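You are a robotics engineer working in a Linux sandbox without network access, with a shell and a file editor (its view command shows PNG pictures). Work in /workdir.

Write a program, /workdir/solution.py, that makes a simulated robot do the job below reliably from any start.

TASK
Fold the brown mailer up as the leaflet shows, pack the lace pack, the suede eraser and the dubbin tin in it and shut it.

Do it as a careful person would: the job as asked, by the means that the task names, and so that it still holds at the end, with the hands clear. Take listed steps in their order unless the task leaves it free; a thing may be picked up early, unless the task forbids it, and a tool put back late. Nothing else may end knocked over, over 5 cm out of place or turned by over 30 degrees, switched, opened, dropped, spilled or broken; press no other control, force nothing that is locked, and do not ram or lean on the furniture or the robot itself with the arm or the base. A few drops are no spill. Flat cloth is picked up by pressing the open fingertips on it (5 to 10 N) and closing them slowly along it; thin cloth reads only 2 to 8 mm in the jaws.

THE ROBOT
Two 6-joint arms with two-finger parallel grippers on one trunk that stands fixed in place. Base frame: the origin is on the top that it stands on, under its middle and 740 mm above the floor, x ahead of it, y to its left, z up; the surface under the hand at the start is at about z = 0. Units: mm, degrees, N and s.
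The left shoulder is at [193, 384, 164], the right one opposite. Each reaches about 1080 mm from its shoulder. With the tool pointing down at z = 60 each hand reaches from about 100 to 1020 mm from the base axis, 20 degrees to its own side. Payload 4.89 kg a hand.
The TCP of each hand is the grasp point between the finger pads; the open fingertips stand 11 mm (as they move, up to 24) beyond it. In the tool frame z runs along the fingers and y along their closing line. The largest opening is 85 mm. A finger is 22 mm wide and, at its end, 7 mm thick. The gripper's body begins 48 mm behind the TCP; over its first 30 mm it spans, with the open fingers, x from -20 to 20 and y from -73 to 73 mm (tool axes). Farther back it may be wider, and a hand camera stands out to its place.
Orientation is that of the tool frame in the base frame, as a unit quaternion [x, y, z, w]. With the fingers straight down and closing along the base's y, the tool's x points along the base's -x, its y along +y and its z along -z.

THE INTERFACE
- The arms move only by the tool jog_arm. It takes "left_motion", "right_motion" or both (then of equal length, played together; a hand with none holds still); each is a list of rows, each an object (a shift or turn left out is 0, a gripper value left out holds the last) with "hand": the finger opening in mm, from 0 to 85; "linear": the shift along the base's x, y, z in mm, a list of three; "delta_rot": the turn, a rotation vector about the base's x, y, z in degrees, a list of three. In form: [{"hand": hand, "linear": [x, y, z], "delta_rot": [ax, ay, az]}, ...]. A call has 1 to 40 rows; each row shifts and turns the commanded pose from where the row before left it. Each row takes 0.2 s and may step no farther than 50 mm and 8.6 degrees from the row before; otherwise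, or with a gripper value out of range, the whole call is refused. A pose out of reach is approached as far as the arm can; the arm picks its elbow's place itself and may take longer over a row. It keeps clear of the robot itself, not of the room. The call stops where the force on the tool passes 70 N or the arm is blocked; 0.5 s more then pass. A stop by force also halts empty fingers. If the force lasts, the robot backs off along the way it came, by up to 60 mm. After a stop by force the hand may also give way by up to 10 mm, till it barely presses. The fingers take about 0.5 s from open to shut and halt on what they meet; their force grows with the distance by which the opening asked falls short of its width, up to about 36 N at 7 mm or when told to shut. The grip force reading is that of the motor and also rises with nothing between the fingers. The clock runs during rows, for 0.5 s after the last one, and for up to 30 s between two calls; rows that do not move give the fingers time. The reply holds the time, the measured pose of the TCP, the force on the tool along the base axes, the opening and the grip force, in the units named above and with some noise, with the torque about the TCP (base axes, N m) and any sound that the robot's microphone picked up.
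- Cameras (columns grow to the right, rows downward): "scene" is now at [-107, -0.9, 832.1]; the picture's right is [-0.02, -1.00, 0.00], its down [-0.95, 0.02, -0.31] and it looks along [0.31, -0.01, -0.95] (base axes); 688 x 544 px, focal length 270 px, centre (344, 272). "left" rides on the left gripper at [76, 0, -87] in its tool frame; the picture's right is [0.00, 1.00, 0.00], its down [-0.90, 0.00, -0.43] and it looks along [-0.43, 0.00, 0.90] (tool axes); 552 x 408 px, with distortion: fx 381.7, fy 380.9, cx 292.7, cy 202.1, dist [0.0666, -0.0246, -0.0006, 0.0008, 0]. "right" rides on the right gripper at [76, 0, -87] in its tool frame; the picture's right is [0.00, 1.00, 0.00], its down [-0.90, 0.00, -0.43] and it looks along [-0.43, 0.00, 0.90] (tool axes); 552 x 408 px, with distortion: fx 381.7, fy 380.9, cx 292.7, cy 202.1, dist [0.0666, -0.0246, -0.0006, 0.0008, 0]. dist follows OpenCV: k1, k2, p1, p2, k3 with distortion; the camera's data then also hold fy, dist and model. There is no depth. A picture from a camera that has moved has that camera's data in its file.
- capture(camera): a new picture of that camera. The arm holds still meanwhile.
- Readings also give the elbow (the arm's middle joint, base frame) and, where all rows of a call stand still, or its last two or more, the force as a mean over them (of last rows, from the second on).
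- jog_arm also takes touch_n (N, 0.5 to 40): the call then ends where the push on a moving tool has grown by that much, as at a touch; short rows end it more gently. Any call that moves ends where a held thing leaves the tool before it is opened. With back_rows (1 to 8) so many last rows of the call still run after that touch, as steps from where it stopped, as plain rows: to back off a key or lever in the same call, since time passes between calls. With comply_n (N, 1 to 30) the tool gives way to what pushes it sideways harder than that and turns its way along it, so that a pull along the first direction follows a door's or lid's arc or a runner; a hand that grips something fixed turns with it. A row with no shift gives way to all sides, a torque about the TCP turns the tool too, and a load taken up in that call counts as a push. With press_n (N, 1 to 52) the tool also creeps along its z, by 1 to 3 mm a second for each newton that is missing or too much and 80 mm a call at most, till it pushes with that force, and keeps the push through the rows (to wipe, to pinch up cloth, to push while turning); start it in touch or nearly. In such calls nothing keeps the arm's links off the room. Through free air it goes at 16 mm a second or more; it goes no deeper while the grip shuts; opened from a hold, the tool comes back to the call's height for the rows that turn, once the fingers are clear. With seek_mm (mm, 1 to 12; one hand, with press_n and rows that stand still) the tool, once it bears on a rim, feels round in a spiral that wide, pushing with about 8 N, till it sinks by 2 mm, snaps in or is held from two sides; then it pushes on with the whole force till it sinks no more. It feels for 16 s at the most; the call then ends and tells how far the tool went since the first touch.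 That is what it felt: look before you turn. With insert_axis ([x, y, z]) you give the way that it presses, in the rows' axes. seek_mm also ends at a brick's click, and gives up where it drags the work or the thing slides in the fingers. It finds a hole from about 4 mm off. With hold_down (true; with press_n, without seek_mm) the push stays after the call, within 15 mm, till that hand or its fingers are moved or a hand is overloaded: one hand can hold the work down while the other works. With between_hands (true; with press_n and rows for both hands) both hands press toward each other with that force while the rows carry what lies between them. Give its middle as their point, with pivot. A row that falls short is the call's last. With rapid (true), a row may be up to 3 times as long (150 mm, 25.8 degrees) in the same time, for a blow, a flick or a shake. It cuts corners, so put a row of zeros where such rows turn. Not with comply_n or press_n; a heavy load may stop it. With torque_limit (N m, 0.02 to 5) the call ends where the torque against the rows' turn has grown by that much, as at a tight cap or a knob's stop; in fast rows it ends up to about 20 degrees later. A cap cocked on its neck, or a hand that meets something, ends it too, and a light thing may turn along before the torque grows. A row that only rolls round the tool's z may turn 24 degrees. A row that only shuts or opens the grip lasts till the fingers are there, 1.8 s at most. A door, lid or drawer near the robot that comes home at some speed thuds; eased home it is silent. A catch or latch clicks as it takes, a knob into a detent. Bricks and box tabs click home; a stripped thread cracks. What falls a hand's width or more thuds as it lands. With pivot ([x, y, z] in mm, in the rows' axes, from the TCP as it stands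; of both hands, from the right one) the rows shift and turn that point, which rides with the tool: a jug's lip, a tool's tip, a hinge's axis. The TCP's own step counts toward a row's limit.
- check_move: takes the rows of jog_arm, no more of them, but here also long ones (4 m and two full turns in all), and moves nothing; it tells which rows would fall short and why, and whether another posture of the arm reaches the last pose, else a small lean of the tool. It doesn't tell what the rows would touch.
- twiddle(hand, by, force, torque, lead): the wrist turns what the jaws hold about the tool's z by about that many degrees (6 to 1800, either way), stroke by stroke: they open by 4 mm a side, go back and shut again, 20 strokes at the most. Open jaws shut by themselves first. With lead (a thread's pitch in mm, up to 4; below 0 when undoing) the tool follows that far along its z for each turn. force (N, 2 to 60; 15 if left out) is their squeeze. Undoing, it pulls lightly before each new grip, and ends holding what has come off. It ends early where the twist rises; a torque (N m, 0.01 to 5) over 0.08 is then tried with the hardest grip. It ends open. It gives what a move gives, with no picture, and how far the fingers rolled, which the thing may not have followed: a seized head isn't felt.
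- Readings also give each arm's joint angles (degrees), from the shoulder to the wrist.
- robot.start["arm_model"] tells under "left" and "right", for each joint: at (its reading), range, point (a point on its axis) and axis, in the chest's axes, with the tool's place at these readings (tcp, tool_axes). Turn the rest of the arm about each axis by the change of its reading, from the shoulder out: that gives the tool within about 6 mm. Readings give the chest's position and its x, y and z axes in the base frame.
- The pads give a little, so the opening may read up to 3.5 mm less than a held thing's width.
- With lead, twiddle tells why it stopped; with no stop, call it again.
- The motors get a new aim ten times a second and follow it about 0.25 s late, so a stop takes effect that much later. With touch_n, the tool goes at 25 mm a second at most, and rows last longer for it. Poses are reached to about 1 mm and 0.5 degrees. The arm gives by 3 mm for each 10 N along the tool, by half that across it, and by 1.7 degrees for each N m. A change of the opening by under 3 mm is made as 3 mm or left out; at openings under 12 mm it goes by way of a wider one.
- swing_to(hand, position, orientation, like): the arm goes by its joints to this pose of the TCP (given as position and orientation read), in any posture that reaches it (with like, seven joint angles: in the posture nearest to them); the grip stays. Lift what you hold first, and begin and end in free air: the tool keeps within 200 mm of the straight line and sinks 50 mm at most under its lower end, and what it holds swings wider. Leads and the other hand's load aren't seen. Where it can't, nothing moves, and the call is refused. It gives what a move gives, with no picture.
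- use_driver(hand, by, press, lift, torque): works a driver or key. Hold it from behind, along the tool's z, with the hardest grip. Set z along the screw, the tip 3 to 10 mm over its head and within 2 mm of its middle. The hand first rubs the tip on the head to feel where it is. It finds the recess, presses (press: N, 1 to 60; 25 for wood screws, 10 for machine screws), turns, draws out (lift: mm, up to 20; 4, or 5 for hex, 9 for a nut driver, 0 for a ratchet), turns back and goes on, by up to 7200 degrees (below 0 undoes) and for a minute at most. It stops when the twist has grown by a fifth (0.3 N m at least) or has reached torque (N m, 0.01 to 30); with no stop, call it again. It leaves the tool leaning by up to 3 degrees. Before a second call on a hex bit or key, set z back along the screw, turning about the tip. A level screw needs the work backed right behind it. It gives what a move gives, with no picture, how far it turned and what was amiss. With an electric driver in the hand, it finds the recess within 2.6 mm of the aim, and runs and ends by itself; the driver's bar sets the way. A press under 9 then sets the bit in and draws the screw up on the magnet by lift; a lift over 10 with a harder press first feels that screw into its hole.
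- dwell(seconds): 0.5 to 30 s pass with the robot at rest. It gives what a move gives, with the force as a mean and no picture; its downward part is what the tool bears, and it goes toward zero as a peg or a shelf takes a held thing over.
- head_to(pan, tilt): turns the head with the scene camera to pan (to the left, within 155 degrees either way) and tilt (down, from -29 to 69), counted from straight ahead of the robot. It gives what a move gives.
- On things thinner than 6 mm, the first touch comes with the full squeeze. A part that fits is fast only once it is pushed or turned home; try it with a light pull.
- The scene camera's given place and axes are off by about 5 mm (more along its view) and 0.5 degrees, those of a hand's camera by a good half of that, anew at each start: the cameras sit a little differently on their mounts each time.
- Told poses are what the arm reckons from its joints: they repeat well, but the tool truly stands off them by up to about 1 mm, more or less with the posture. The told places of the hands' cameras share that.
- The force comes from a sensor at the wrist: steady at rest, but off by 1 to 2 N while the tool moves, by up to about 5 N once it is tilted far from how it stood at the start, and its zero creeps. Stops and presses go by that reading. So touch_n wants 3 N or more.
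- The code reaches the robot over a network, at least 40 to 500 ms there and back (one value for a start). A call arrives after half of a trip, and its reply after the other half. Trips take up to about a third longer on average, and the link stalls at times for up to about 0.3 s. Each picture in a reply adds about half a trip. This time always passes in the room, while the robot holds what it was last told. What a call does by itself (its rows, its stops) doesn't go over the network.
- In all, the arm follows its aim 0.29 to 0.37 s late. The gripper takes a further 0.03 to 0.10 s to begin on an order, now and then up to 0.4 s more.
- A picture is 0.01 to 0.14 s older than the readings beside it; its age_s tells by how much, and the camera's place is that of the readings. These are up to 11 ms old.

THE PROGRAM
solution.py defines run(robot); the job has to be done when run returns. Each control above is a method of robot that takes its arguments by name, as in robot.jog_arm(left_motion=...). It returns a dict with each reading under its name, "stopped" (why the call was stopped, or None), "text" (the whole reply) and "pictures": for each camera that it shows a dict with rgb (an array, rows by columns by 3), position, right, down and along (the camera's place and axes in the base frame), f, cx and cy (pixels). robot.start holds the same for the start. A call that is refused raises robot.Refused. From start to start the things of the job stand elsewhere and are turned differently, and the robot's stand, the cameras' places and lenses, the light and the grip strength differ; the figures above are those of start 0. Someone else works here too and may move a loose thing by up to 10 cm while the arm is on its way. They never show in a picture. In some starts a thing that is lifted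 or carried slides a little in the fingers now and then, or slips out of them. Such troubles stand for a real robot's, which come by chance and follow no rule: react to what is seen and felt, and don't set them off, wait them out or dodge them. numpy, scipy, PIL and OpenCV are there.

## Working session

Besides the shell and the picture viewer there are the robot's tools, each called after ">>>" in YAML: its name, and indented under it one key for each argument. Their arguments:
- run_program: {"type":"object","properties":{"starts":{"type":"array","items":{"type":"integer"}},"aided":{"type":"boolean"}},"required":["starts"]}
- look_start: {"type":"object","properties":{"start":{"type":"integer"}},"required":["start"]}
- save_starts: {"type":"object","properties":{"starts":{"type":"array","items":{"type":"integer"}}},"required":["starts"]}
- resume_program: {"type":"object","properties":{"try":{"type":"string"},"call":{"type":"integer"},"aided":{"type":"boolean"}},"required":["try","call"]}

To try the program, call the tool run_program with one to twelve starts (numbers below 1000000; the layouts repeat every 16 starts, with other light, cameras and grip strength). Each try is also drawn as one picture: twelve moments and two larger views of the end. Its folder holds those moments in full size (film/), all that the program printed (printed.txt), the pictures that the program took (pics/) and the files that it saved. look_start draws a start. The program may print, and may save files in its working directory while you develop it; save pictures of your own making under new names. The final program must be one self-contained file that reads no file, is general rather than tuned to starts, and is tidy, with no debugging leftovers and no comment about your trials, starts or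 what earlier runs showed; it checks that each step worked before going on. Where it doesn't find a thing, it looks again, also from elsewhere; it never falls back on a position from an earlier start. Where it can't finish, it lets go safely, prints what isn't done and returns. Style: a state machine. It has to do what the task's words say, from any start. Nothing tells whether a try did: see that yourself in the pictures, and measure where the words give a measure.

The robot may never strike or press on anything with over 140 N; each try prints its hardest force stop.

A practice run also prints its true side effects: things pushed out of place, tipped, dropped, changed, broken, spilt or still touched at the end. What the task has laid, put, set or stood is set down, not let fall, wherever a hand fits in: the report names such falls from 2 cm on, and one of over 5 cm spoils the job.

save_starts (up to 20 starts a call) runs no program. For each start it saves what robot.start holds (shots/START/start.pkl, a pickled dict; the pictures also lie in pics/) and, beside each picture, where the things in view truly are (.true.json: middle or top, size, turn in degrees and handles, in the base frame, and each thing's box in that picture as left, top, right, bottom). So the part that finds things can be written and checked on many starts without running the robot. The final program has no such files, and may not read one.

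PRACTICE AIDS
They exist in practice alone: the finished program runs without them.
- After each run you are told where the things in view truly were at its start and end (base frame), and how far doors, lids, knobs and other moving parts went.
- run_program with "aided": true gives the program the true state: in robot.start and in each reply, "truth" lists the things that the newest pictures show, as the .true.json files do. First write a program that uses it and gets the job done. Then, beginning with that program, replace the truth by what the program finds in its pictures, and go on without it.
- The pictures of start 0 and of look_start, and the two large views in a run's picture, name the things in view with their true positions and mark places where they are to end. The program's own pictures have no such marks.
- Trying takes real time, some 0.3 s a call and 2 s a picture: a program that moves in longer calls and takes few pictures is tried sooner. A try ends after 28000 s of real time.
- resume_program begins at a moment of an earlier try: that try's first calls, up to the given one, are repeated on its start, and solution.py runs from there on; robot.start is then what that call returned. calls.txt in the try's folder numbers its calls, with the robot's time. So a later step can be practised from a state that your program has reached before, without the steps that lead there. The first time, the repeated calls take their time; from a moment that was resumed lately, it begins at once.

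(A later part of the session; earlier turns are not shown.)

View /workdir/tmp/sc0.png

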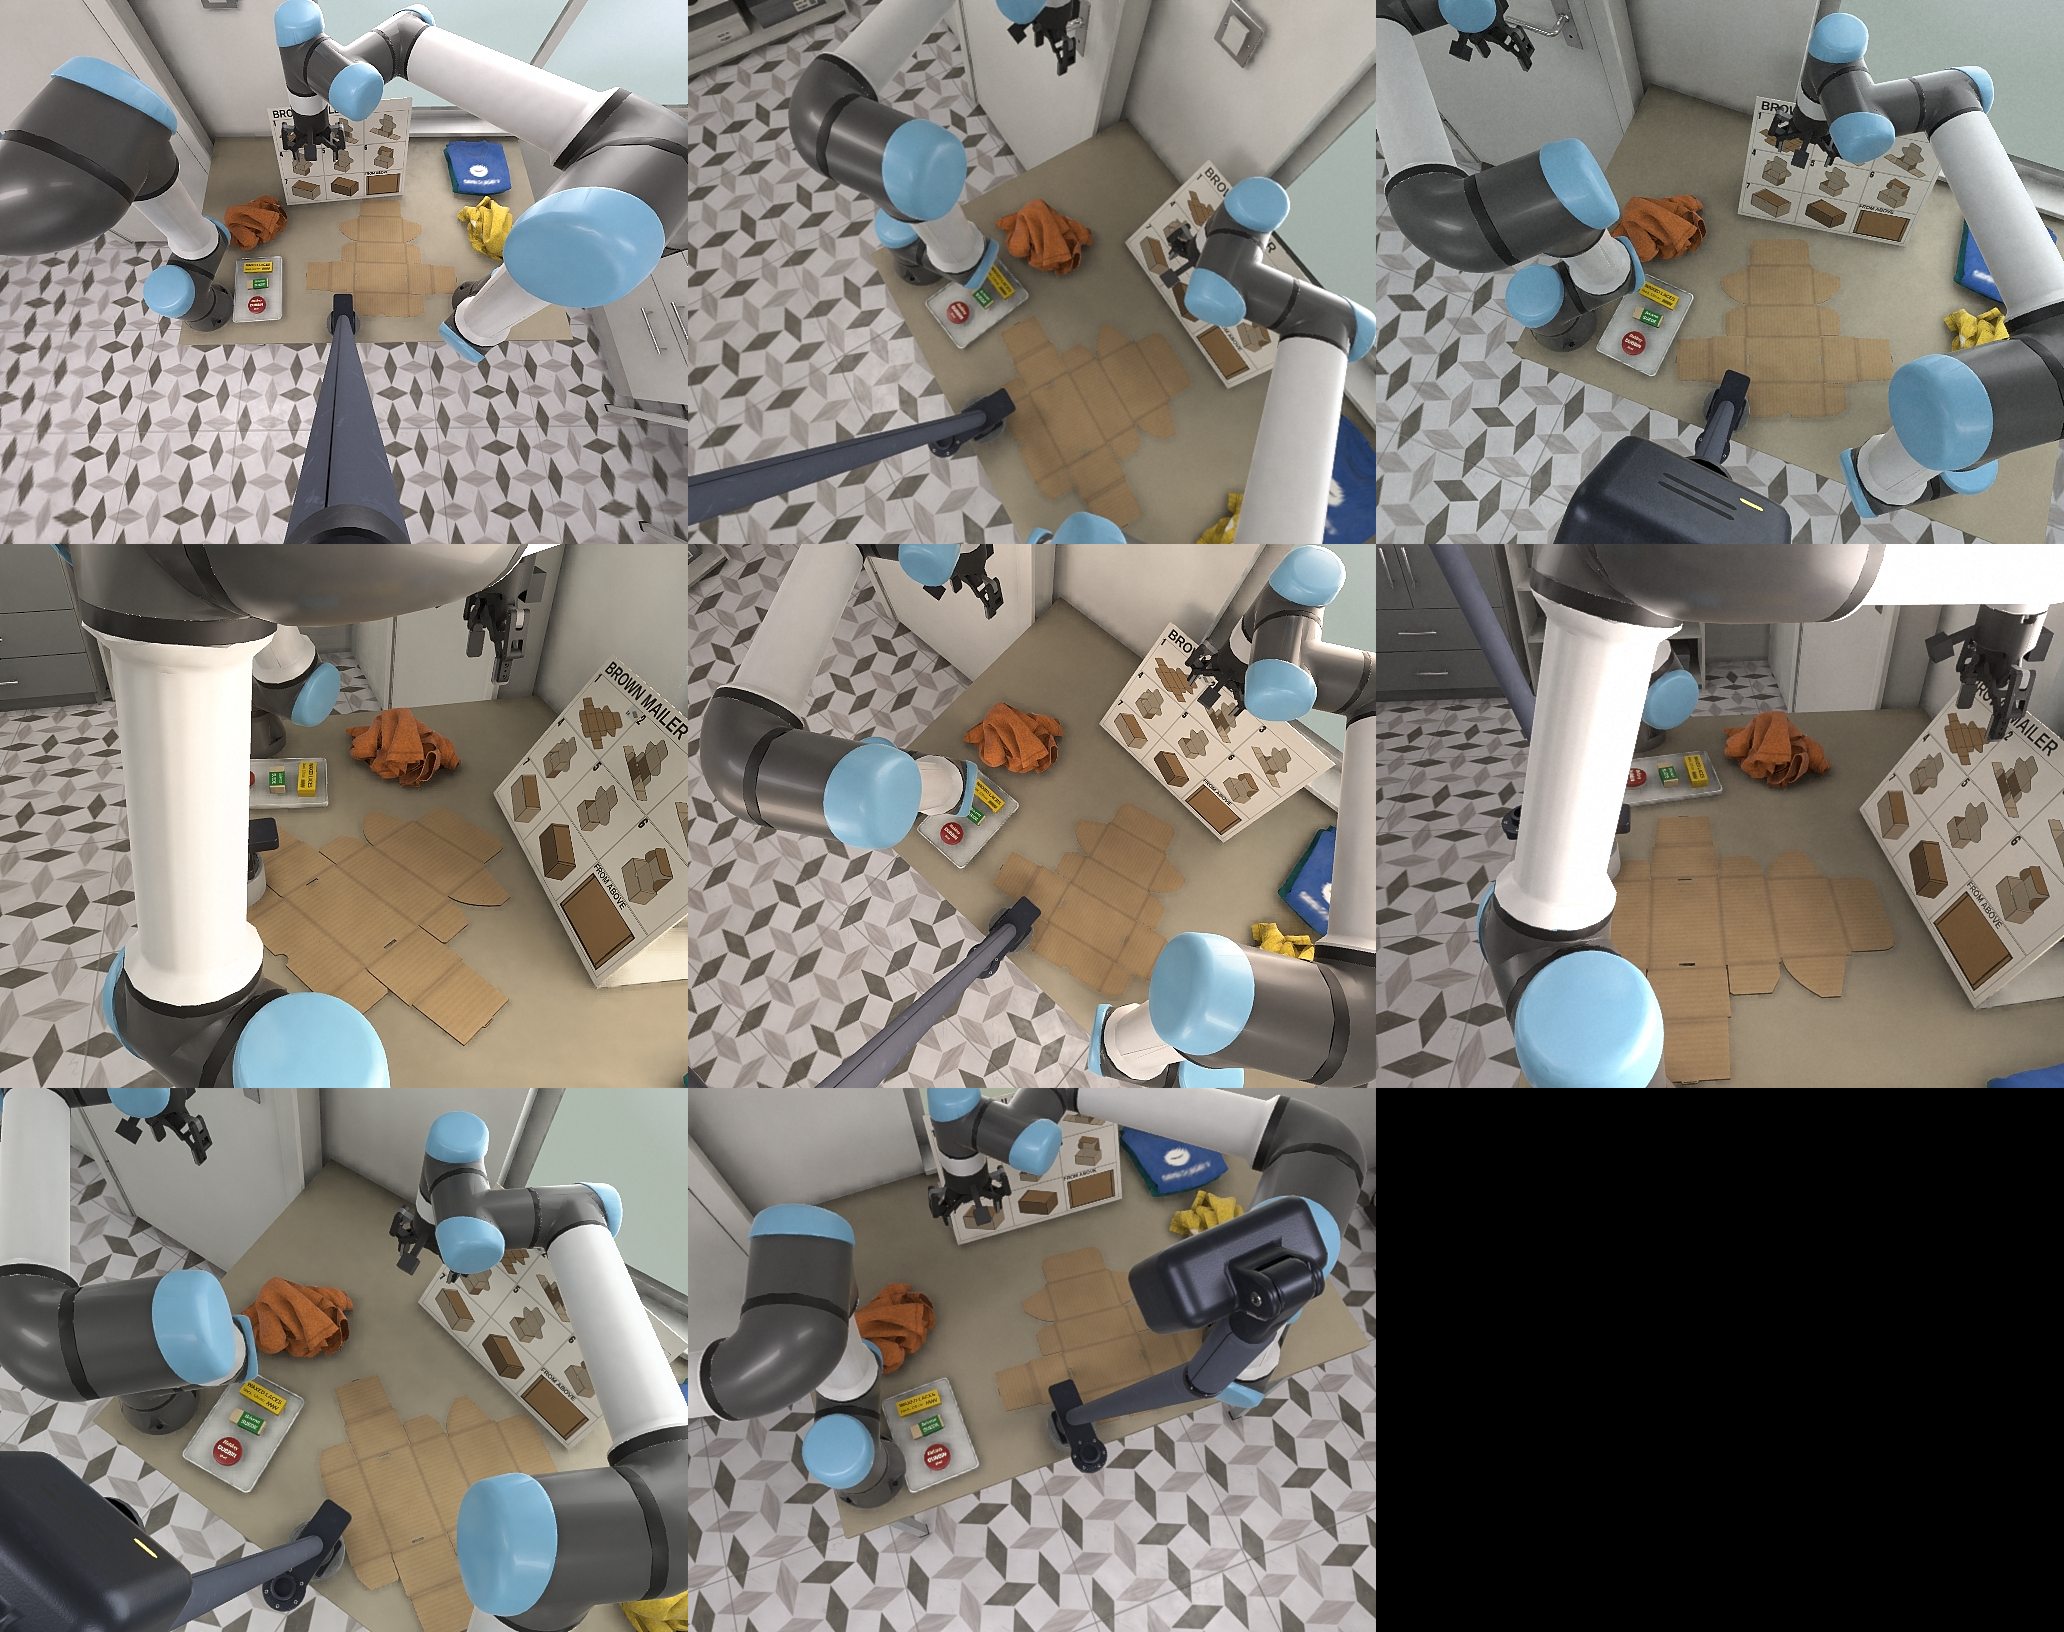

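View /workdir/tmp/sc1.png

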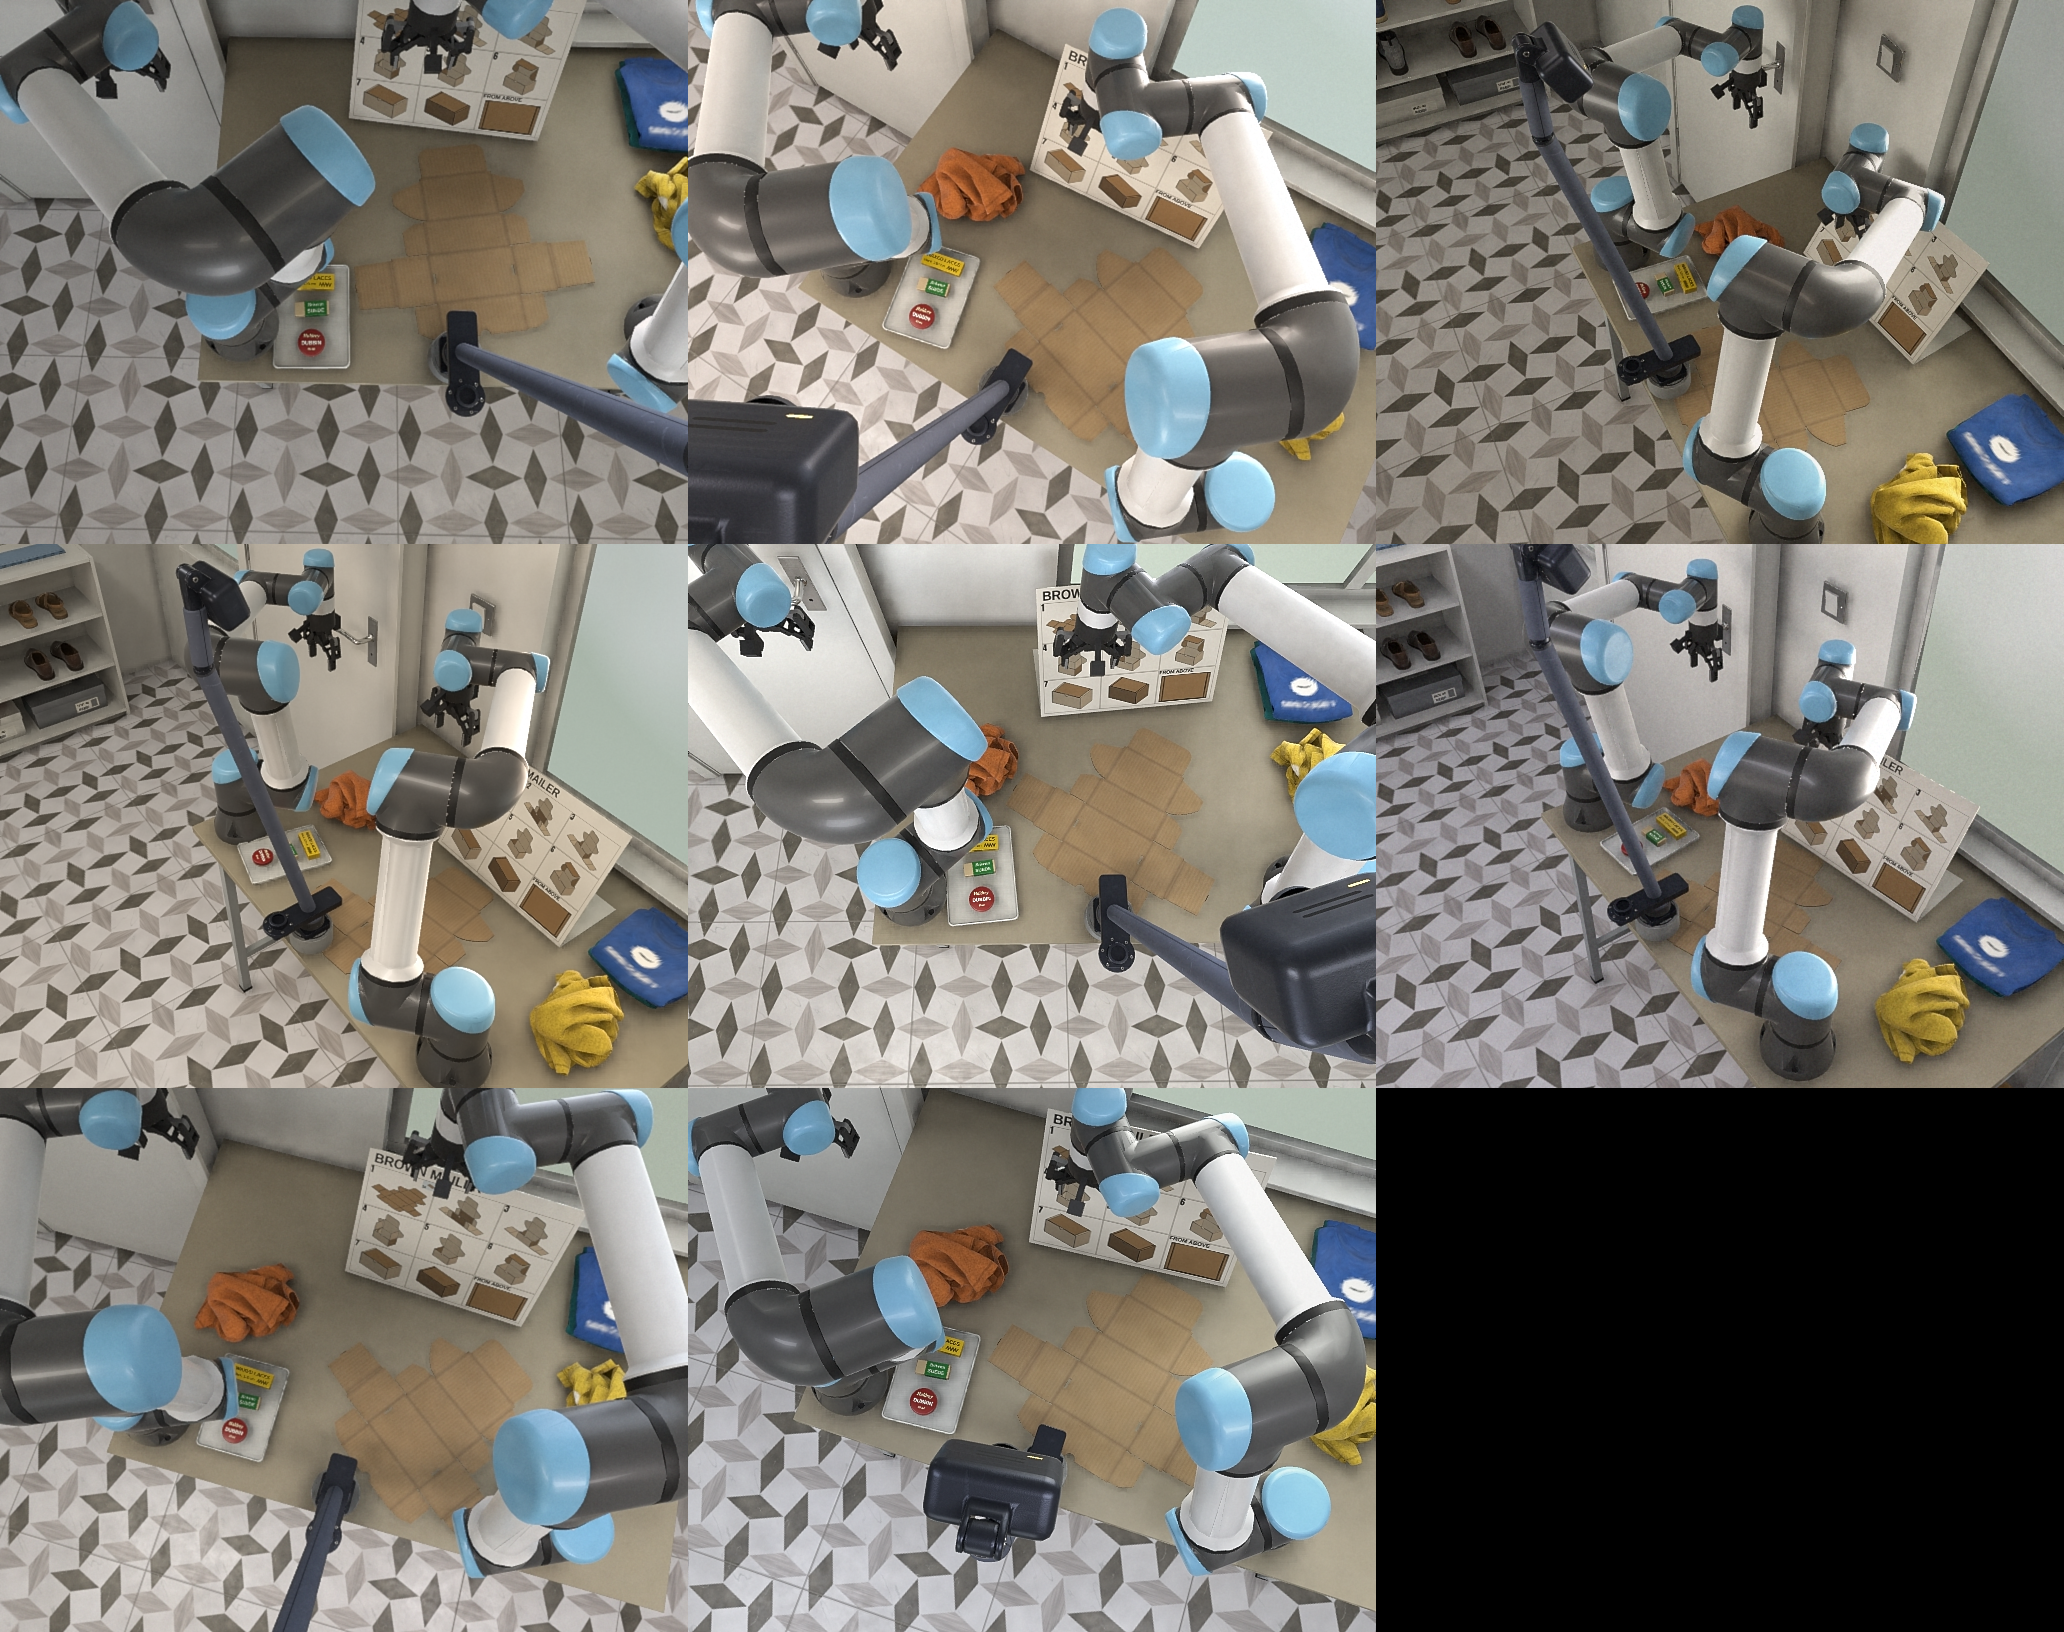

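```bash
cd /workdir; python3 -c "
import pickle, json, numpy as np
for s in range(16):
    d=pickle.load(open(f'shots/{s}/start.pkl','rb'))
    p=d['pictures']['scene']
    print(s,'cam',p['position'],p['along'],p['f'],d.get('head pan, tilt'),'L',d['left_position'],'R',d['right_position'])
    print('   base', d['arm_model']['left']['point'][0], d['arm_model']['right']['point'][0], d['chest position'], d['pictures']['left']['f'],d['pictures']['right']['f'], d['pictures']['left']['rgb'].shape)
    T={}
    for c in ['scene','left','right']:
        for t in json.load(open(f'shots/{s}/pics/000_{c}.true.json'))['things']: T[t['name']]=t
    for n in ['brown mailer','brown mailer inside','lace pack','suede eraser','dubbin tin','mailer leaflet']:
        if n in T: print('    ',n,T[n].get('centre',T[n].get('top')),T[n]['size'],T[n]['yaw'], end=';')
    print('\n     others',[ (n,T[n].get('centre')) for n in T if 'mailer' not in n and n not in ['lace pack','suede eraser','dubbin tin']])
"
```

```text
0 cam [-107.    -0.9  832.1] [ 0.3134 -0.0052 -0.9496] 269.5 [-1.0, 71.7] L [290.8, 756.0, 232.9] R [383.2, 63.6, 291.0]
   base [60.0, 420.0, 0.0] [60.0, -420.0, 0.0] [-0.2, -0.2, 163.9] 381.7 381.7 (408, 552, 3)
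     brown mailer [152.0, -126.0, 2.0] [176.0, 103.0, 3.0] -92.0;     brown mailer inside [156.0, -126.0, 3.0] [132.0, 76.0] -92.0;     lace pack [188.0, 274.0, 12.0] [90.0, 32.0, 17.0] -89.0;     suede eraser [132.0, 271.0, 12.0] [68.0, 29.0, 17.0] -84.0;     dubbin tin [64.0, 267.0, 13.0] [54.0, 54.0, 17.0] -87.0;     mailer leaflet [542.0, -4.0, 133.0] [420.0, 193.0, 265.0] -85.0;
     others [('orange t-shirt', [351.0, 300.0, 30.0]), ('door', [664.0, 950.0, 259.0])]
1 cam [  71.9  -90.4 1101.7] [ 0.1711  0.283  -0.9437] 464.8 None L [509.6, 551.7, 308.4] R [474.3, 3.4, 269.9]
   base [60.0, 420.0, 0.0] [60.0, -420.0, 0.0] [0.1, -0.2, 163.7] 381.7 381.7 (408, 552, 3)
     brown mailer [160.0, -94.0, 2.0] [176.0, 103.0, 3.0] -93.0;     brown mailer inside [164.0, -95.0, 3.0] [132.0, 76.0] -93.0;     lace pack [190.0, 260.0, 12.0] [90.0, 32.0, 17.0] -84.0;     suede eraser [135.0, 253.0, 12.0] [68.0, 29.0, 17.0] -79.0;     dubbin tin [67.0, 243.0, 13.0] [54.0, 54.0, 17.0] -82.0;     mailer leaflet [609.0, -25.0, 133.0] [420.0, 193.0, 265.0] -91.0;
     others [('door lever', [664.0, 661.0, 281.0]), ('orange t-shirt', [351.0, 300.0, 30.0])]
2 cam [ -73.4   -6.5 1138.8] [ 0.3129  0.1152 -0.9428] 501.9 None L [461.4, 646.3, 332.7] R [474.1, 23.3, 319.9]
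   base [60.0, 420.0, 0.0] [60.0, -420.0, 0.0] [-0.0, -0.0, 164.2] 381.7 381.7 (408, 552, 3)
     brown mailer [153.0, -85.0, 2.0] [176.0, 103.0, 3.0] -69.0;     brown mailer inside [157.0, -83.0, 3.0] [132.0, 76.0] -69.0;     lace pack [188.0, 237.0, 12.0] [90.0, 32.0, 17.0] -96.0;     suede eraser [132.0, 241.0, 12.0] [68.0, 29.0, 17.0] -91.0;     dubbin tin [65.0, 246.0, 13.0] [54.0, 54.0, 17.0] -94.0;     mailer leaflet [582.0, -55.0, 133.0] [420.0, 193.0, 265.0] -81.0;
     others [('door lever', [664.0, 661.0, 281.0]), ('door', [664.0, 950.0, 259.0]), ('orange t-shirt', [351.0, 300.0, 30.0])]
3 cam [  32.1 -665.5  648.9] [ 0.1563  0.7629 -0.6274] 587.1 None L [387.3, 524.4, 337.9] R [384.1, 57.8, 304.6]
   base [60.0, 420.0, 0.0] [60.0, -420.0, 0.0] [0.1, -0.2, 164.1] 381.7 381.7 (408, 552, 3)
     brown mailer [162.0, -84.0, 2.0] [176.0, 103.0, 3.0] -58.0;     brown mailer inside [165.0, -82.0, 3.0] [132.0, 76.0] -58.0;     lace pack [153.0, 246.0, 12.0] [90.0, 32.0, 17.0] -101.0;     suede eraser [98.0, 255.0, 12.0] [68.0, 29.0, 17.0] -96.0;     dubbin tin [31.0, 265.0, 13.0] [54.0, 54.0, 17.0] -99.0;     mailer leaflet [558.0, -74.0, 133.0] [420.0, 193.0, 265.0] -95.0;
     others [('orange t-shirt', [351.0, 300.0, 30.0])]
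4 cam [  41.8  -23.3 1045.3] [ 0.1744  0.1561 -0.9722] 443.0 None L [433.6, 480.7, 289.7] R [561.6, -3.5, 322.4]
   base [60.0, 420.0, 0.0] [60.0, -420.0, 0.0] [-0.0, -0.0, 163.7] 381.7 381.7 (408, 552, 3)
     brown mailer [137.0, -126.0, 2.0] [176.0, 103.0, 3.0] -79.0;     brown mailer inside [141.0, -126.0, 3.0] [132.0, 76.0] -79.0;     lace pack [193.0, 256.0, 12.0] [90.0, 32.0, 17.0] -91.0;     suede eraser [137.0, 255.0, 12.0] [68.0, 29.0, 17.0] -86.0;     dubbin tin [69.0, 255.0, 13.0] [54.0, 54.0, 17.0] -89.0;     mailer leaflet [600.0, -42.0, 133.0] [420.0, 193.0, 265.0] -95.0;
     others [('orange t-shirt', [351.0, 300.0, 30.0])]
5 cam [ 143.4 -702.9  641.1] [ 0.08    0.7879 -0.6105] 582.7 None L [409.3, 447.5, 322.3] R [560.1, -34.5, 267.5]
   base [60.0, 420.0, 0.0] [60.0, -420.0, 0.0] [-0.1, 0.1, 163.9] 381.7 381.7 (408, 552, 3)
     brown mailer [149.0, -125.0, 2.0] [176.0, 103.0, 3.0] -92.0;     brown mailer inside [153.0, -125.0, 3.0] [132.0, 76.0] -92.0;     lace pack [188.0, 251.0, 12.0] [90.0, 32.0, 17.0] -84.0;     suede eraser [133.0, 243.0, 12.0] [68.0, 29.0, 17.0] -79.0;     dubbin tin [65.0, 233.0, 13.0] [54.0, 54.0, 17.0] -82.0;     mailer leaflet [586.0, -92.0, 133.0] [420.0, 193.0, 265.0] -86.0;
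     others [('orange t-shirt', [351.0, 300.0, 30.0])]
6 cam [ -71.7 -106.4 1114.3] [ 0.3297  0.2251 -0.9169] 603.4 None L [388.1, 560.6, 313.6] R [465.3, 94.5, 261.1]
   base [60.0, 420.0, 0.0] [60.0, -420.0, 0.0] [0.0, -0.1, 163.8] 381.7 381.7 (408, 552, 3)
     brown mailer [167.0, -70.0, 2.0] [176.0, 103.0, 3.0] -126.0;     brown mailer inside [171.0, -73.0, 3.0] [132.0, 76.0] -126.0;     lace pack [173.0, 254.0, 12.0] [90.0, 32.0, 17.0] -86.0;     suede eraser [117.0, 248.0, 12.0] [68.0, 29.0, 17.0] -81.0;     dubbin tin [50.0, 241.0, 13.0] [54.0, 54.0, 17.0] -84.0;     mailer leaflet [570.0, -106.0, 133.0] [420.0, 193.0, 265.0] -105.0;
     others [('orange t-shirt', [351.0, 300.0, 30.0])]
7 cam [-254.1  173.5 1189.6] [ 0.3329 -0.1232 -0.9349] 573.1 None L [306.9, 779.4, 257.2] R [383.6, 61.1, 288.2]
   base [60.0, 420.0, 0.0] [60.0, -420.0, 0.0] [0.0, 0.1, 164.1] 381.7 381.7 (408, 552, 3)
     brown mailer [109.0, -130.0, 2.0] [176.0, 103.0, 3.0] -95.0;     brown mailer inside [113.0, -130.0, 3.0] [132.0, 76.0] -95.0;     lace pack [161.0, 284.0, 12.0] [90.0, 32.0, 17.0] -90.0;     suede eraser [105.0, 282.0, 12.0] [68.0, 29.0, 17.0] -85.0;     dubbin tin [37.0, 280.0, 13.0] [54.0, 54.0, 17.0] -88.0;     mailer leaflet [600.0, -126.0, 133.0] [420.0, 193.0, 265.0] -92.0;
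     others [('orange t-shirt', [351.0, 300.0, 30.0]), ('door', [664.0, 950.0, 259.0])]
8 cam [-148.   210.5 1089. ] [ 0.281   0.0058 -0.9597] 557.2 None L [445.2, 595.8, 241.0] R [466.5, 89.8, 291.8]
   base [60.0, 420.0, 0.0] [60.0, -420.0, 0.0] [-0.1, -0.0, 164.0] 381.7 381.7 (408, 552, 3)
     brown mailer [174.0, -50.0, 2.0] [176.0, 103.0, 3.0] -82.0;     brown mailer inside [177.0, -50.0, 3.0] [132.0, 76.0] -82.0;     lace pack [148.0, 282.0, 12.0] [90.0, 32.0, 17.0] -91.0;     suede eraser [92.0, 280.0, 12.0] [68.0, 29.0, 17.0] -86.0;     dubbin tin [24.0, 279.0, 13.0] [54.0, 54.0, 17.0] -89.0;     mailer leaflet [603.0, -7.0, 133.0] [420.0, 193.0, 265.0] -97.0;
     others [('orange t-shirt', [351.0, 300.0, 30.0]), ('door', [664.0, 950.0, 259.0])]
9 cam [ -34.   -80.1 1127.3] [ 0.2416  0.15   -0.9587] 540.2 None L [401.9, 551.0, 239.2] R [466.9, 85.0, 240.0]
   base [60.0, 420.0, 0.0] [60.0, -420.0, 0.0] [0.1, -0.2, 163.8] 381.7 381.7 (408, 552, 3)
     brown mailer [150.0, -106.0, 2.0] [176.0, 103.0, 3.0] -107.0;     brown mailer inside [154.0, -107.0, 3.0] [132.0, 76.0] -107.0;     lace pack [159.0, 259.0, 12.0] [90.0, 32.0, 17.0] -78.0;     suede eraser [105.0, 246.0, 12.0] [68.0, 29.0, 17.0] -73.0;     dubbin tin [39.0, 229.0, 13.0] [54.0, 54.0, 17.0] -76.0;     mailer leaflet [566.0, 18.0, 133.0] [420.0, 193.0, 265.0] -85.0;
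     others [('orange t-shirt', [351.0, 300.0, 30.0])]
10 cam [-334.5 -887.2 1462.5] [ 0.302   0.5779 -0.7581] 747.3 None L [474.0, 514.0, 238.8] R [474.3, 17.8, 234.0]
   base [60.0, 420.0, 0.0] [60.0, -420.0, 0.0] [-0.1, 0.1, 164.0] 381.7 381.7 (408, 552, 3)
     brown mailer [101.0, -147.0, 2.0] [176.0, 103.0, 3.0] -99.0;     lace pack [164.0, 253.0, 12.0] [90.0, 32.0, 17.0] -97.0;     suede eraser [109.0, 258.0, 12.0] [68.0, 29.0, 17.0] -92.0;     dubbin tin [41.0, 264.0, 13.0] [54.0, 54.0, 17.0] -95.0;     mailer leaflet [597.0, -6.0, 133.0] [420.0, 193.0, 265.0] -84.0;
     others [('door lever', [664.0, 661.0, 281.0]), ('orange t-shirt', [351.0, 300.0, 30.0])]
11 cam [-559.7 -936.1 1363.7] [ 0.4331  0.5964 -0.6758] 747.3 None L [424.2, 563.3, 309.5] R [466.7, 84.0, 329.7]
   base [60.0, 420.0, 0.0] [60.0, -420.0, 0.0] [0.1, -0.2, 164.1] 381.7 381.7 (408, 552, 3)
     brown mailer [130.0, -126.0, 2.0] [176.0, 103.0, 3.0] -83.0;     lace pack [156.0, 244.0, 12.0] [90.0, 32.0, 17.0] -106.0;     suede eraser [102.0, 258.0, 12.0] [68.0, 29.0, 17.0] -101.0;     dubbin tin [36.0, 274.0, 13.0] [54.0, 54.0, 17.0] -104.0;     mailer leaflet [532.0, -146.0, 133.0] [420.0, 193.0, 265.0] -90.0;
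     others [('door lever', [664.0, 661.0, 281.0]), ('orange t-shirt', [351.0, 300.0, 30.0])]
12 cam [-138.9  167.8 1153.2] [ 0.3062 -0.0048 -0.9519] 529.6 None L [486.0, 632.0, 286.6] R [472.7, 44.7, 243.7]
   base [60.0, 420.0, 0.0] [60.0, -420.0, 0.0] [0.1, 0.1, 164.1] 381.7 381.7 (408, 552, 3)
     brown mailer [170.0, -10.0, 2.0] [176.0, 103.0, 3.0] -122.0;     brown mailer inside [174.0, -12.0, 3.0] [132.0, 76.0] -122.0;     lace pack [164.0, 280.0, 12.0] [90.0, 32.0, 17.0] -87.0;     suede eraser [108.0, 275.0, 12.0] [68.0, 29.0, 17.0] -82.0;     dubbin tin [40.0, 268.0, 13.0] [54.0, 54.0, 17.0] -85.0;     mailer leaflet [597.0, -64.0, 133.0] [420.0, 193.0, 265.0] -84.0;
     others [('door lever', [664.0, 661.0, 281.0]), ('orange t-shirt', [351.0, 300.0, 30.0])]
13 cam [-524.5 -969.  1328.3] [ 0.4291  0.5972 -0.6777] 747.3 None L [462.2, 481.0, 263.8] R [474.3, 5.4, 254.2]
   base [60.0, 420.0, 0.0] [60.0, -420.0, 0.0] [0.1, -0.1, 164.1] 381.7 381.7 (408, 552, 3)
     brown mailer [145.0, -105.0, 2.0] [176.0, 103.0, 3.0] -70.0;     lace pack [195.0, 245.0, 12.0] [90.0, 32.0, 17.0] -86.0;     suede eraser [139.0, 240.0, 12.0] [68.0, 29.0, 17.0] -81.0;     dubbin tin [72.0, 233.0, 13.0] [54.0, 54.0, 17.0] -84.0;     mailer leaflet [546.0, -118.0, 133.0] [420.0, 193.0, 265.0] -82.0;
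     others [('door lever', [664.0, 661.0, 281.0]), ('orange t-shirt', [351.0, 300.0, 30.0])]
14 cam [  22.5   -9.9 1154.6] [ 0.2118  0.0578 -0.9756] 526.6 None L [524.0, 471.2, 282.8] R [559.6, -40.4, 333.2]
   base [60.0, 420.0, 0.0] [60.0, -420.0, 0.0] [-0.0, 0.3, 163.9] 381.7 381.7 (408, 552, 3)
     brown mailer [147.0, -128.0, 2.0] [176.0, 103.0, 3.0] -128.0;     brown mailer inside [150.0, -131.0, 3.0] [132.0, 76.0] -128.0;     lace pack [189.0, 243.0, 12.0] [90.0, 32.0, 17.0] -92.0;     suede eraser [133.0, 243.0, 12.0] [68.0, 29.0, 17.0] -87.0;     dubbin tin [65.0, 243.0, 13.0] [54.0, 54.0, 17.0] -90.0;     mailer leaflet [569.0, -101.0, 133.0] [420.0, 193.0, 265.0] -93.0;
     others [('orange t-shirt', [351.0, 300.0, 30.0])]
15 cam [-161.6  -48.9 1456.6] [ 0.2496  0.083  -0.9648] 747.3 None L [422.2, 554.4, 237.4] R [469.9, 67.2, 243.8]
   base [60.0, 420.0, 0.0] [60.0, -420.0, 0.0] [-0.1, 0.1, 164.0] 381.7 381.7 (408, 552, 3)
     brown mailer [165.0, -76.0, 2.0] [176.0, 103.0, 3.0] -104.0;     brown mailer inside [169.0, -77.0, 3.0] [132.0, 76.0] -104.0;     lace pack [183.0, 271.0, 12.0] [90.0, 32.0, 17.0] -88.0;     suede eraser [127.0, 267.0, 12.0] [68.0, 29.0, 17.0] -83.0;     dubbin tin [59.0, 262.0, 13.0] [54.0, 54.0, 17.0] -86.0;     mailer leaflet [562.0, -31.0, 133.0] [420.0, 193.0, 265.0] -86.0;
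     others [('orange t-shirt', [351.0, 300.0, 30.0])]
```

```bash
cd /workdir; mkdir -p dev; cat > dev/base.py <<'EOF'
import numpy as np, cv2, json, pickle, math, time
from scipy.spatial.transform import Rotation as Rot, Slerp

def A(*v): return np.array(v, float)
def unit(v):
    v = np.asarray(v, float); return v / np.linalg.norm(v)
def frame(z, x):
    z = unit(z); x = np.asarray(x, float); x = unit(x - z * (x @ z))
    return np.column_stack([x, np.cross(z, x), z])
def rot(axis, deg): return Rot.from_rotvec(unit(axis) * np.radians(deg)).as_matrix()
CAM_P = A(76, 0, -87)
CAM_R = np.column_stack([A(0, 1, 0), A(-0.9035, 0, -0.4286), A(-0.4286, 0, 0.9035)])

class Bot:
    def __init__(s, robot):
        s.r = robot; s.last = robot.start
        s.cmd = {}
        for h in ('left', 'right'): s.sync(h)
    def pos(s, h): return np.array(s.last[h + '_position'], float)
    def ori(s, h): return Rot.from_quat(s.last[h + '_orientation']).as_matrix()
    def force(s, h): return np.array(s.last[h + '_wrist_force'], float)
    def sync(s, h): s.cmd[h] = (s.pos(h), s.ori(h))
    def rows(s, h, way, step=40., astep=8., hand=None):
        p, R = s.cmd[h]; out = []
        for w in way:
            q, Q = w[0], w[1]
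            q = p if q is None else np.asarray(q, float); Q = R if Q is None else Q
            rv = Rot.from_matrix(Q @ R.T).as_rotvec(degrees=True)
            n = max(1, int(np.ceil(max(np.linalg.norm(q - p) / step, np.linalg.norm(rv) / astep))))
            for i in range(n):
                r = {'linear': ((q - p) / n).tolist(), 'delta_rot': (rv / n).tolist()}
                g = w[2] if len(w) > 2 else hand
                if g is not None: r['hand'] = float(g)
                out.append(r)
            p, R = q, Q
        return out, (p, R)
    def go(s, h, p=None, R=None, hand=None, step=40., astep=8., **kw):
        return s.path(h, [(p, R)], hand=hand, step=step, astep=astep, **kw)
    def path(s, h, way, hand=None, step=40., astep=8., **kw):
        rows, end = s.rows(h, way, step, astep, hand)
        for i in range(0, len(rows), 40):
            s.last = s.r.jog_arm(**{h + '_motion': rows[i:i + 40]}, **kw)
            if s.last['stopped']:
                print('   stopped', h, s.last['stopped']); s.sync(h); return s.last
        s.cmd[h] = end
        e = np.linalg.norm(s.pos(h) - end[0])
        if e > 3: print('   off by', round(e, 1), h, s.last['text'][:300].replace('\n', ' | '))
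        return s.last
    def cap(s, c):
        s.last = s.r.capture(camera=c); return s.last['pictures'][c]
def campose(eye, at, down):
    z = unit(np.asarray(at, float) - eye); d = np.asarray(down, float); d = unit(d - z * (d @ z))
    Rc = np.column_stack([np.cross(d, z), d, z]); R = Rc @ CAM_R.T
    return np.asarray(eye, float) - R @ CAM_P, R
EOF
cat > dev/p1.py <<'EOF'
def run(robot):
    b = Bot(robot)
    print(robot.start['text'])
    T = {t['name']: t for t in robot.start['truth']} if isinstance(robot.start['truth'], list) else robot.start['truth']
    print(json.dumps(robot.start['truth'], default=str)[:1500])
    # leaflet views
    c = A(542, -4, 133)
    n = unit(A(-0.81, -0.07, 0.585))
    side = A(-0.087, 0.996, 0); up = np.cross(side, n) * -1
    up = up if up[2] > 0 else -up
    for d, u, v in [(380, 0, 0), (220, 100, 70), (220, -100, 70), (220, -100, -50), (220, 100, -50)]:
        at = c + side * u + up * v
        p, R = campose(at + n * d, at + up * 20 * -1, up)
        r = b.go('right', p, R)
        print(r['text'])
        b.cap('right')
    for x, y, z in [(200, -126, 430), (150, 0, 220), (150, -126, 220), (150, -250, 220), (330, -250, 220), (330, -50, 220)]:
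        p, R = campose(A(x, y, z), A(x+20, y, 0), A(1, 0, 0))
        r = b.go('right', p, R)
        b.cap('right')
    print(r['text'])
EOF
cat dev/base.py dev/p1.py > solution.py
```

```text
(no output)
```

>>> run_program:
  starts: [0]
  aided: true

```text
start 0: the program ran to its end; ended at 21 s after 22 calls; force stops 0; side effects: none; picture: runs/003_start0/film.png
truly, at the start (base frame, mm): brown mailer middle [152.0, -126.0, 2.0], turned -92.0 degrees; lace pack middle [188.0, 274.0, 12.0], turned -89.0 degrees; brown mailer inside top [156.0, -126.0, 3.0], turned -92.0 degrees; suede eraser middle [132.0, 271.0, 12.0], turned -84.0 degrees; dubbin tin middle [64.0, 267.0, 13.0], turned -87.0 degrees; mailer leaflet middle [542.0, -4.0, 133.0], turned -85.0 degrees; brown mailer left lid wing middle [332.0, -29.0, 2.0], turned to 0.0 degrees (shut 90.0, open 0.0); brown mailer left back ear middle [244.0, -22.0, 2.0], turned to 0.0 degrees (shut 90.0, open 0.0); orange t-shirt middle [351.0, 300.0, 30.0], its own corners (two of the hem, then the upper outer ends) [[274.0, 321.0, 2.0], [340.0, 271.0, 4.0], [339.0, 214.0, 1.0], [296.0, 389.0, 1.0]], the middle of its top edge [450.0, 275.0, 9.0], 18% lying open; brown mailer tuck flap middle [412.0, -137.0, 2.0], turned to -0.0 degrees (shut 90.0, open 0.0); brown mailer lid middle [329.0, -133.0, 2.0], turned to -0.0 degrees (shut 90.0, open 0.0); brown mailer left inner wall middle [161.0, 81.0, 2.0], turned to 0.0 degrees (shut 90.0, open 0.0); brown mailer left wall top middle [159.0, 41.0, 2.0], turned to 0.0 degrees (shut 90.0, open 0.0); brown mailer left outer wall middle [158.0, 0.0, 2.0], turned to -0.0 degrees (shut 90.0, open 0.0); brown mailer back wall middle [241.0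, -129.0, 2.0], turned to -0.0 degrees (shut 90.0, open 0.0); door middle [664.0, 950.0, 259.0], turned to 0.0 degrees (shut 0.0, open 100.0)
truly, at the end (base frame, mm): brown mailer middle [152.0, -126.0, 2.0], turned -92.0 degrees; lace pack middle [188.0, 274.0, 12.0], turned -89.0 degrees; brown mailer inside top [156.0, -126.0, 3.0], turned -92.0 degrees; suede eraser middle [132.0, 271.0, 12.0], turned -84.0 degrees; dubbin tin middle [64.0, 267.0, 13.0], turned -87.0 degrees; brown mailer left lid wing middle [332.0, -29.0, 2.0], turned to 0.0 degrees (shut 90.0, open 0.0); brown mailer lid middle [329.0, -133.0, 2.0], turned to -0.0 degrees (shut 90.0, open 0.0); brown mailer tuck flap middle [412.0, -137.0, 2.0], turned to -0.0 degrees (shut 90.0, open 0.0); brown mailer left back ear middle [244.0, -22.0, 2.0], turned to 0.0 degrees (shut 90.0, open 0.0); mailer leaflet middle [542.0, -4.0, 133.0], turned -85.0 degrees; brown mailer back wall middle [241.0, -129.0, 2.0], turned to -0.0 degrees (shut 90.0, open 0.0); brown mailer right lid wing middle [323.0, -238.0, 2.0], turned to 0.0 degrees (shut 90.0, open 0.0); brown mailer left outer wall middle [158.0, 0.0, 2.0], turned to -0.0 degrees (shut 90.0, open 0.0); brown mailer left wall top middle [159.0, 41.0, 2.0], turned to 0.0 degrees (shut 90.0, open 0.0); brown mailer right back ear middle [235.0, -237.0, 2.0], turned to 0.0 degrees (shut 90.0, open 0.0); brown mailer left inner wall middle [161.0, 81.0, 2.0], turned to 0.0 degrees (shut 90.0, open 0.0)
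truly, parts that move: brown mailer left lid wing turns from 90 (shut) to 0 (open) degrees: 0 at the start, 0 to 0 on the way, 0 at the end; brown mailer left back ear turns from 90 (shut) to 0 (open) degrees: 0 at the start, 0 to 0 on the way, 0 at the end; brown mailer tuck flap turns from 90 (shut) to 0 (open) degrees: -0 at the start, -0 to -0 on the way, -0 at the end; brown mailer lid turns from 90 (shut) to 0 (open) degrees: -0 at the start, -0 to -0 on the way, -0 at the end; brown mailer left inner wall turns from 90 (shut) to 0 (open) degrees: 0 at the start, 0 to 0 on the way, 0 at the end; brown mailer left wall top turns from 90 (shut) to 0 (open) degrees: 0 at the start, 0 to 0 on the way, 0 at the end; brown mailer left outer wall turns from 90 (shut) to 0 (open) degrees: -0 at the start, -0 to -0 on the way, -0 at the end; brown mailer back wall turns from 90 (shut) to 0 (open) degrees: -0 at the start, -0 to -0 on the way, -0 at the end
, -0.2, 163.9]
chest axes: [[1.0, -0.0001, 0.0], [0.0001, 1.0, 0.0], [0.0, 0.0, 1.0]]
head pan, tilt: [-1.0, 71.7]
time_s: 7.2
left_position: [290.8, 756.0, 232.8]
left_orientation: [0.001, 1.0, -0.001, 0.0]
left_wrist_force: [0.0, 0.1, 0.2]
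left_torque: [-0.02, 0.02, 0.01]
left_opening: 85.1
left_grasp_force: 0.1
left_joint angles: [-74.7, -12.6, 0.0, 118.0, 105.3, 90.0, -74.8]
left_elbow: [42.1, 328.9, 578.9]
right_position: [447.9, -111.9, 171.7]
right_orientation: [-0.04, 0.977, 0.009, 0.207]
right_wrist_force: [0.7, 0.1, 1.4]
right_torque: [-0.03, 0.16, -0.02]
right_opening: 85.1
right_grasp_force: 0.1
right_joint angles: [27.3, -1.6, 0.0, 128.2, 148.8, 99.0, 20.8]
right_elbow: [46.0, -419.1, 589.2]
right joints allow a turn about the tool's z of: [150.0, -190.0]
chest position: [-0.2, -0.2, 163.9]
chest axes: [[1.0, 0.0, 0.0], [0.0, 1.0, 0.0], [0.0, 0.0, 1.0]]
head pan, tilt: [-1.0, 71.7]
time_s: 9.1
left_position: [290.6, 756.1, 232.9]
left_orientation: [0.0, 1.0, 0.0, 0.0]
left_wrist_force: [0.0, 0.0, 0.0]
left_torque: [0.0, 0.0, 0.0]
left_opening: 85.1
left_grasp_force: 0.0
left_joint angles: [-74.7, -12.6, 0.0, 118.0, 105.3, 90.0, -74.7]
left_elbow: [42.1, 328.9, 578.9]
right_position: [430.5, 87.3, 171.5]
right_orientation: [-0.042, 0.978, 0.008, 0.205]
right_wrist_force: [0.4, 0.0, 0.7]
right_torque: [-0.01, 0.1, -0.02]
right_opening: 85.1
right_grasp_force: 0.0
right_joint angles: [47.7, 17.2, 0.0, 104.8, 139.8, 106.0, 40.3]
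right_elbow: [139.0, -322.2, 569.8]
right joints allow a turn about the tool's z of: [130.0, -210.0]
chest position: [-0.2, -0.2, 163.9]
chest axes: [[1.0, 0.0001, 0.0], [-0.0001, 1.0, 0.0], [0.0, 0.0, 1.0]]
head pan, tilt: [-1.0, 71.7]
time_s: 21.2
left_position: [290.7, 756.1, 232.8]
left_orientation: [0.001, 1.0, 0.0, 0.0]
left_wrist_force: [0.2, 0.0, 0.0]
left_torque: [0.01, 0.04, 0.01]
left_opening: 85.1
left_grasp_force: 0.0
left_joint angles: [-74.7, -12.6, 0.0, 118.0, 105.3, 90.0, -74.7]
left_elbow: [42.1, 328.9, 578.9]
right_position: [370.1, -49.9, 110.9]
right_orientation: [-0.002, 0.984, -0.001, -0.177]
right_wrist_force: [1.1, -1.0, -0.2]
right_torque: [0.13, 0.16, -0.05]
right_opening: 85.1
right_grasp_force: 0.1
right_joint angles: [28.9, 13.2, 0.0, 108.9, 104.1, 80.4, 27.2]
right_elbow: [141.9, -367.1, 577.8]
right joints allow a turn about the tool's z of: [140.0, -200.0]
chest position: [-0.2, -0.2, 163.9]
chest axes: [[1.0, 0.0001, 0.0], [-0.0001, 1.0, 0.0], [0.0, 0.0, 1.0]]
head pan, tilt: [-1.0, 71.7]
```

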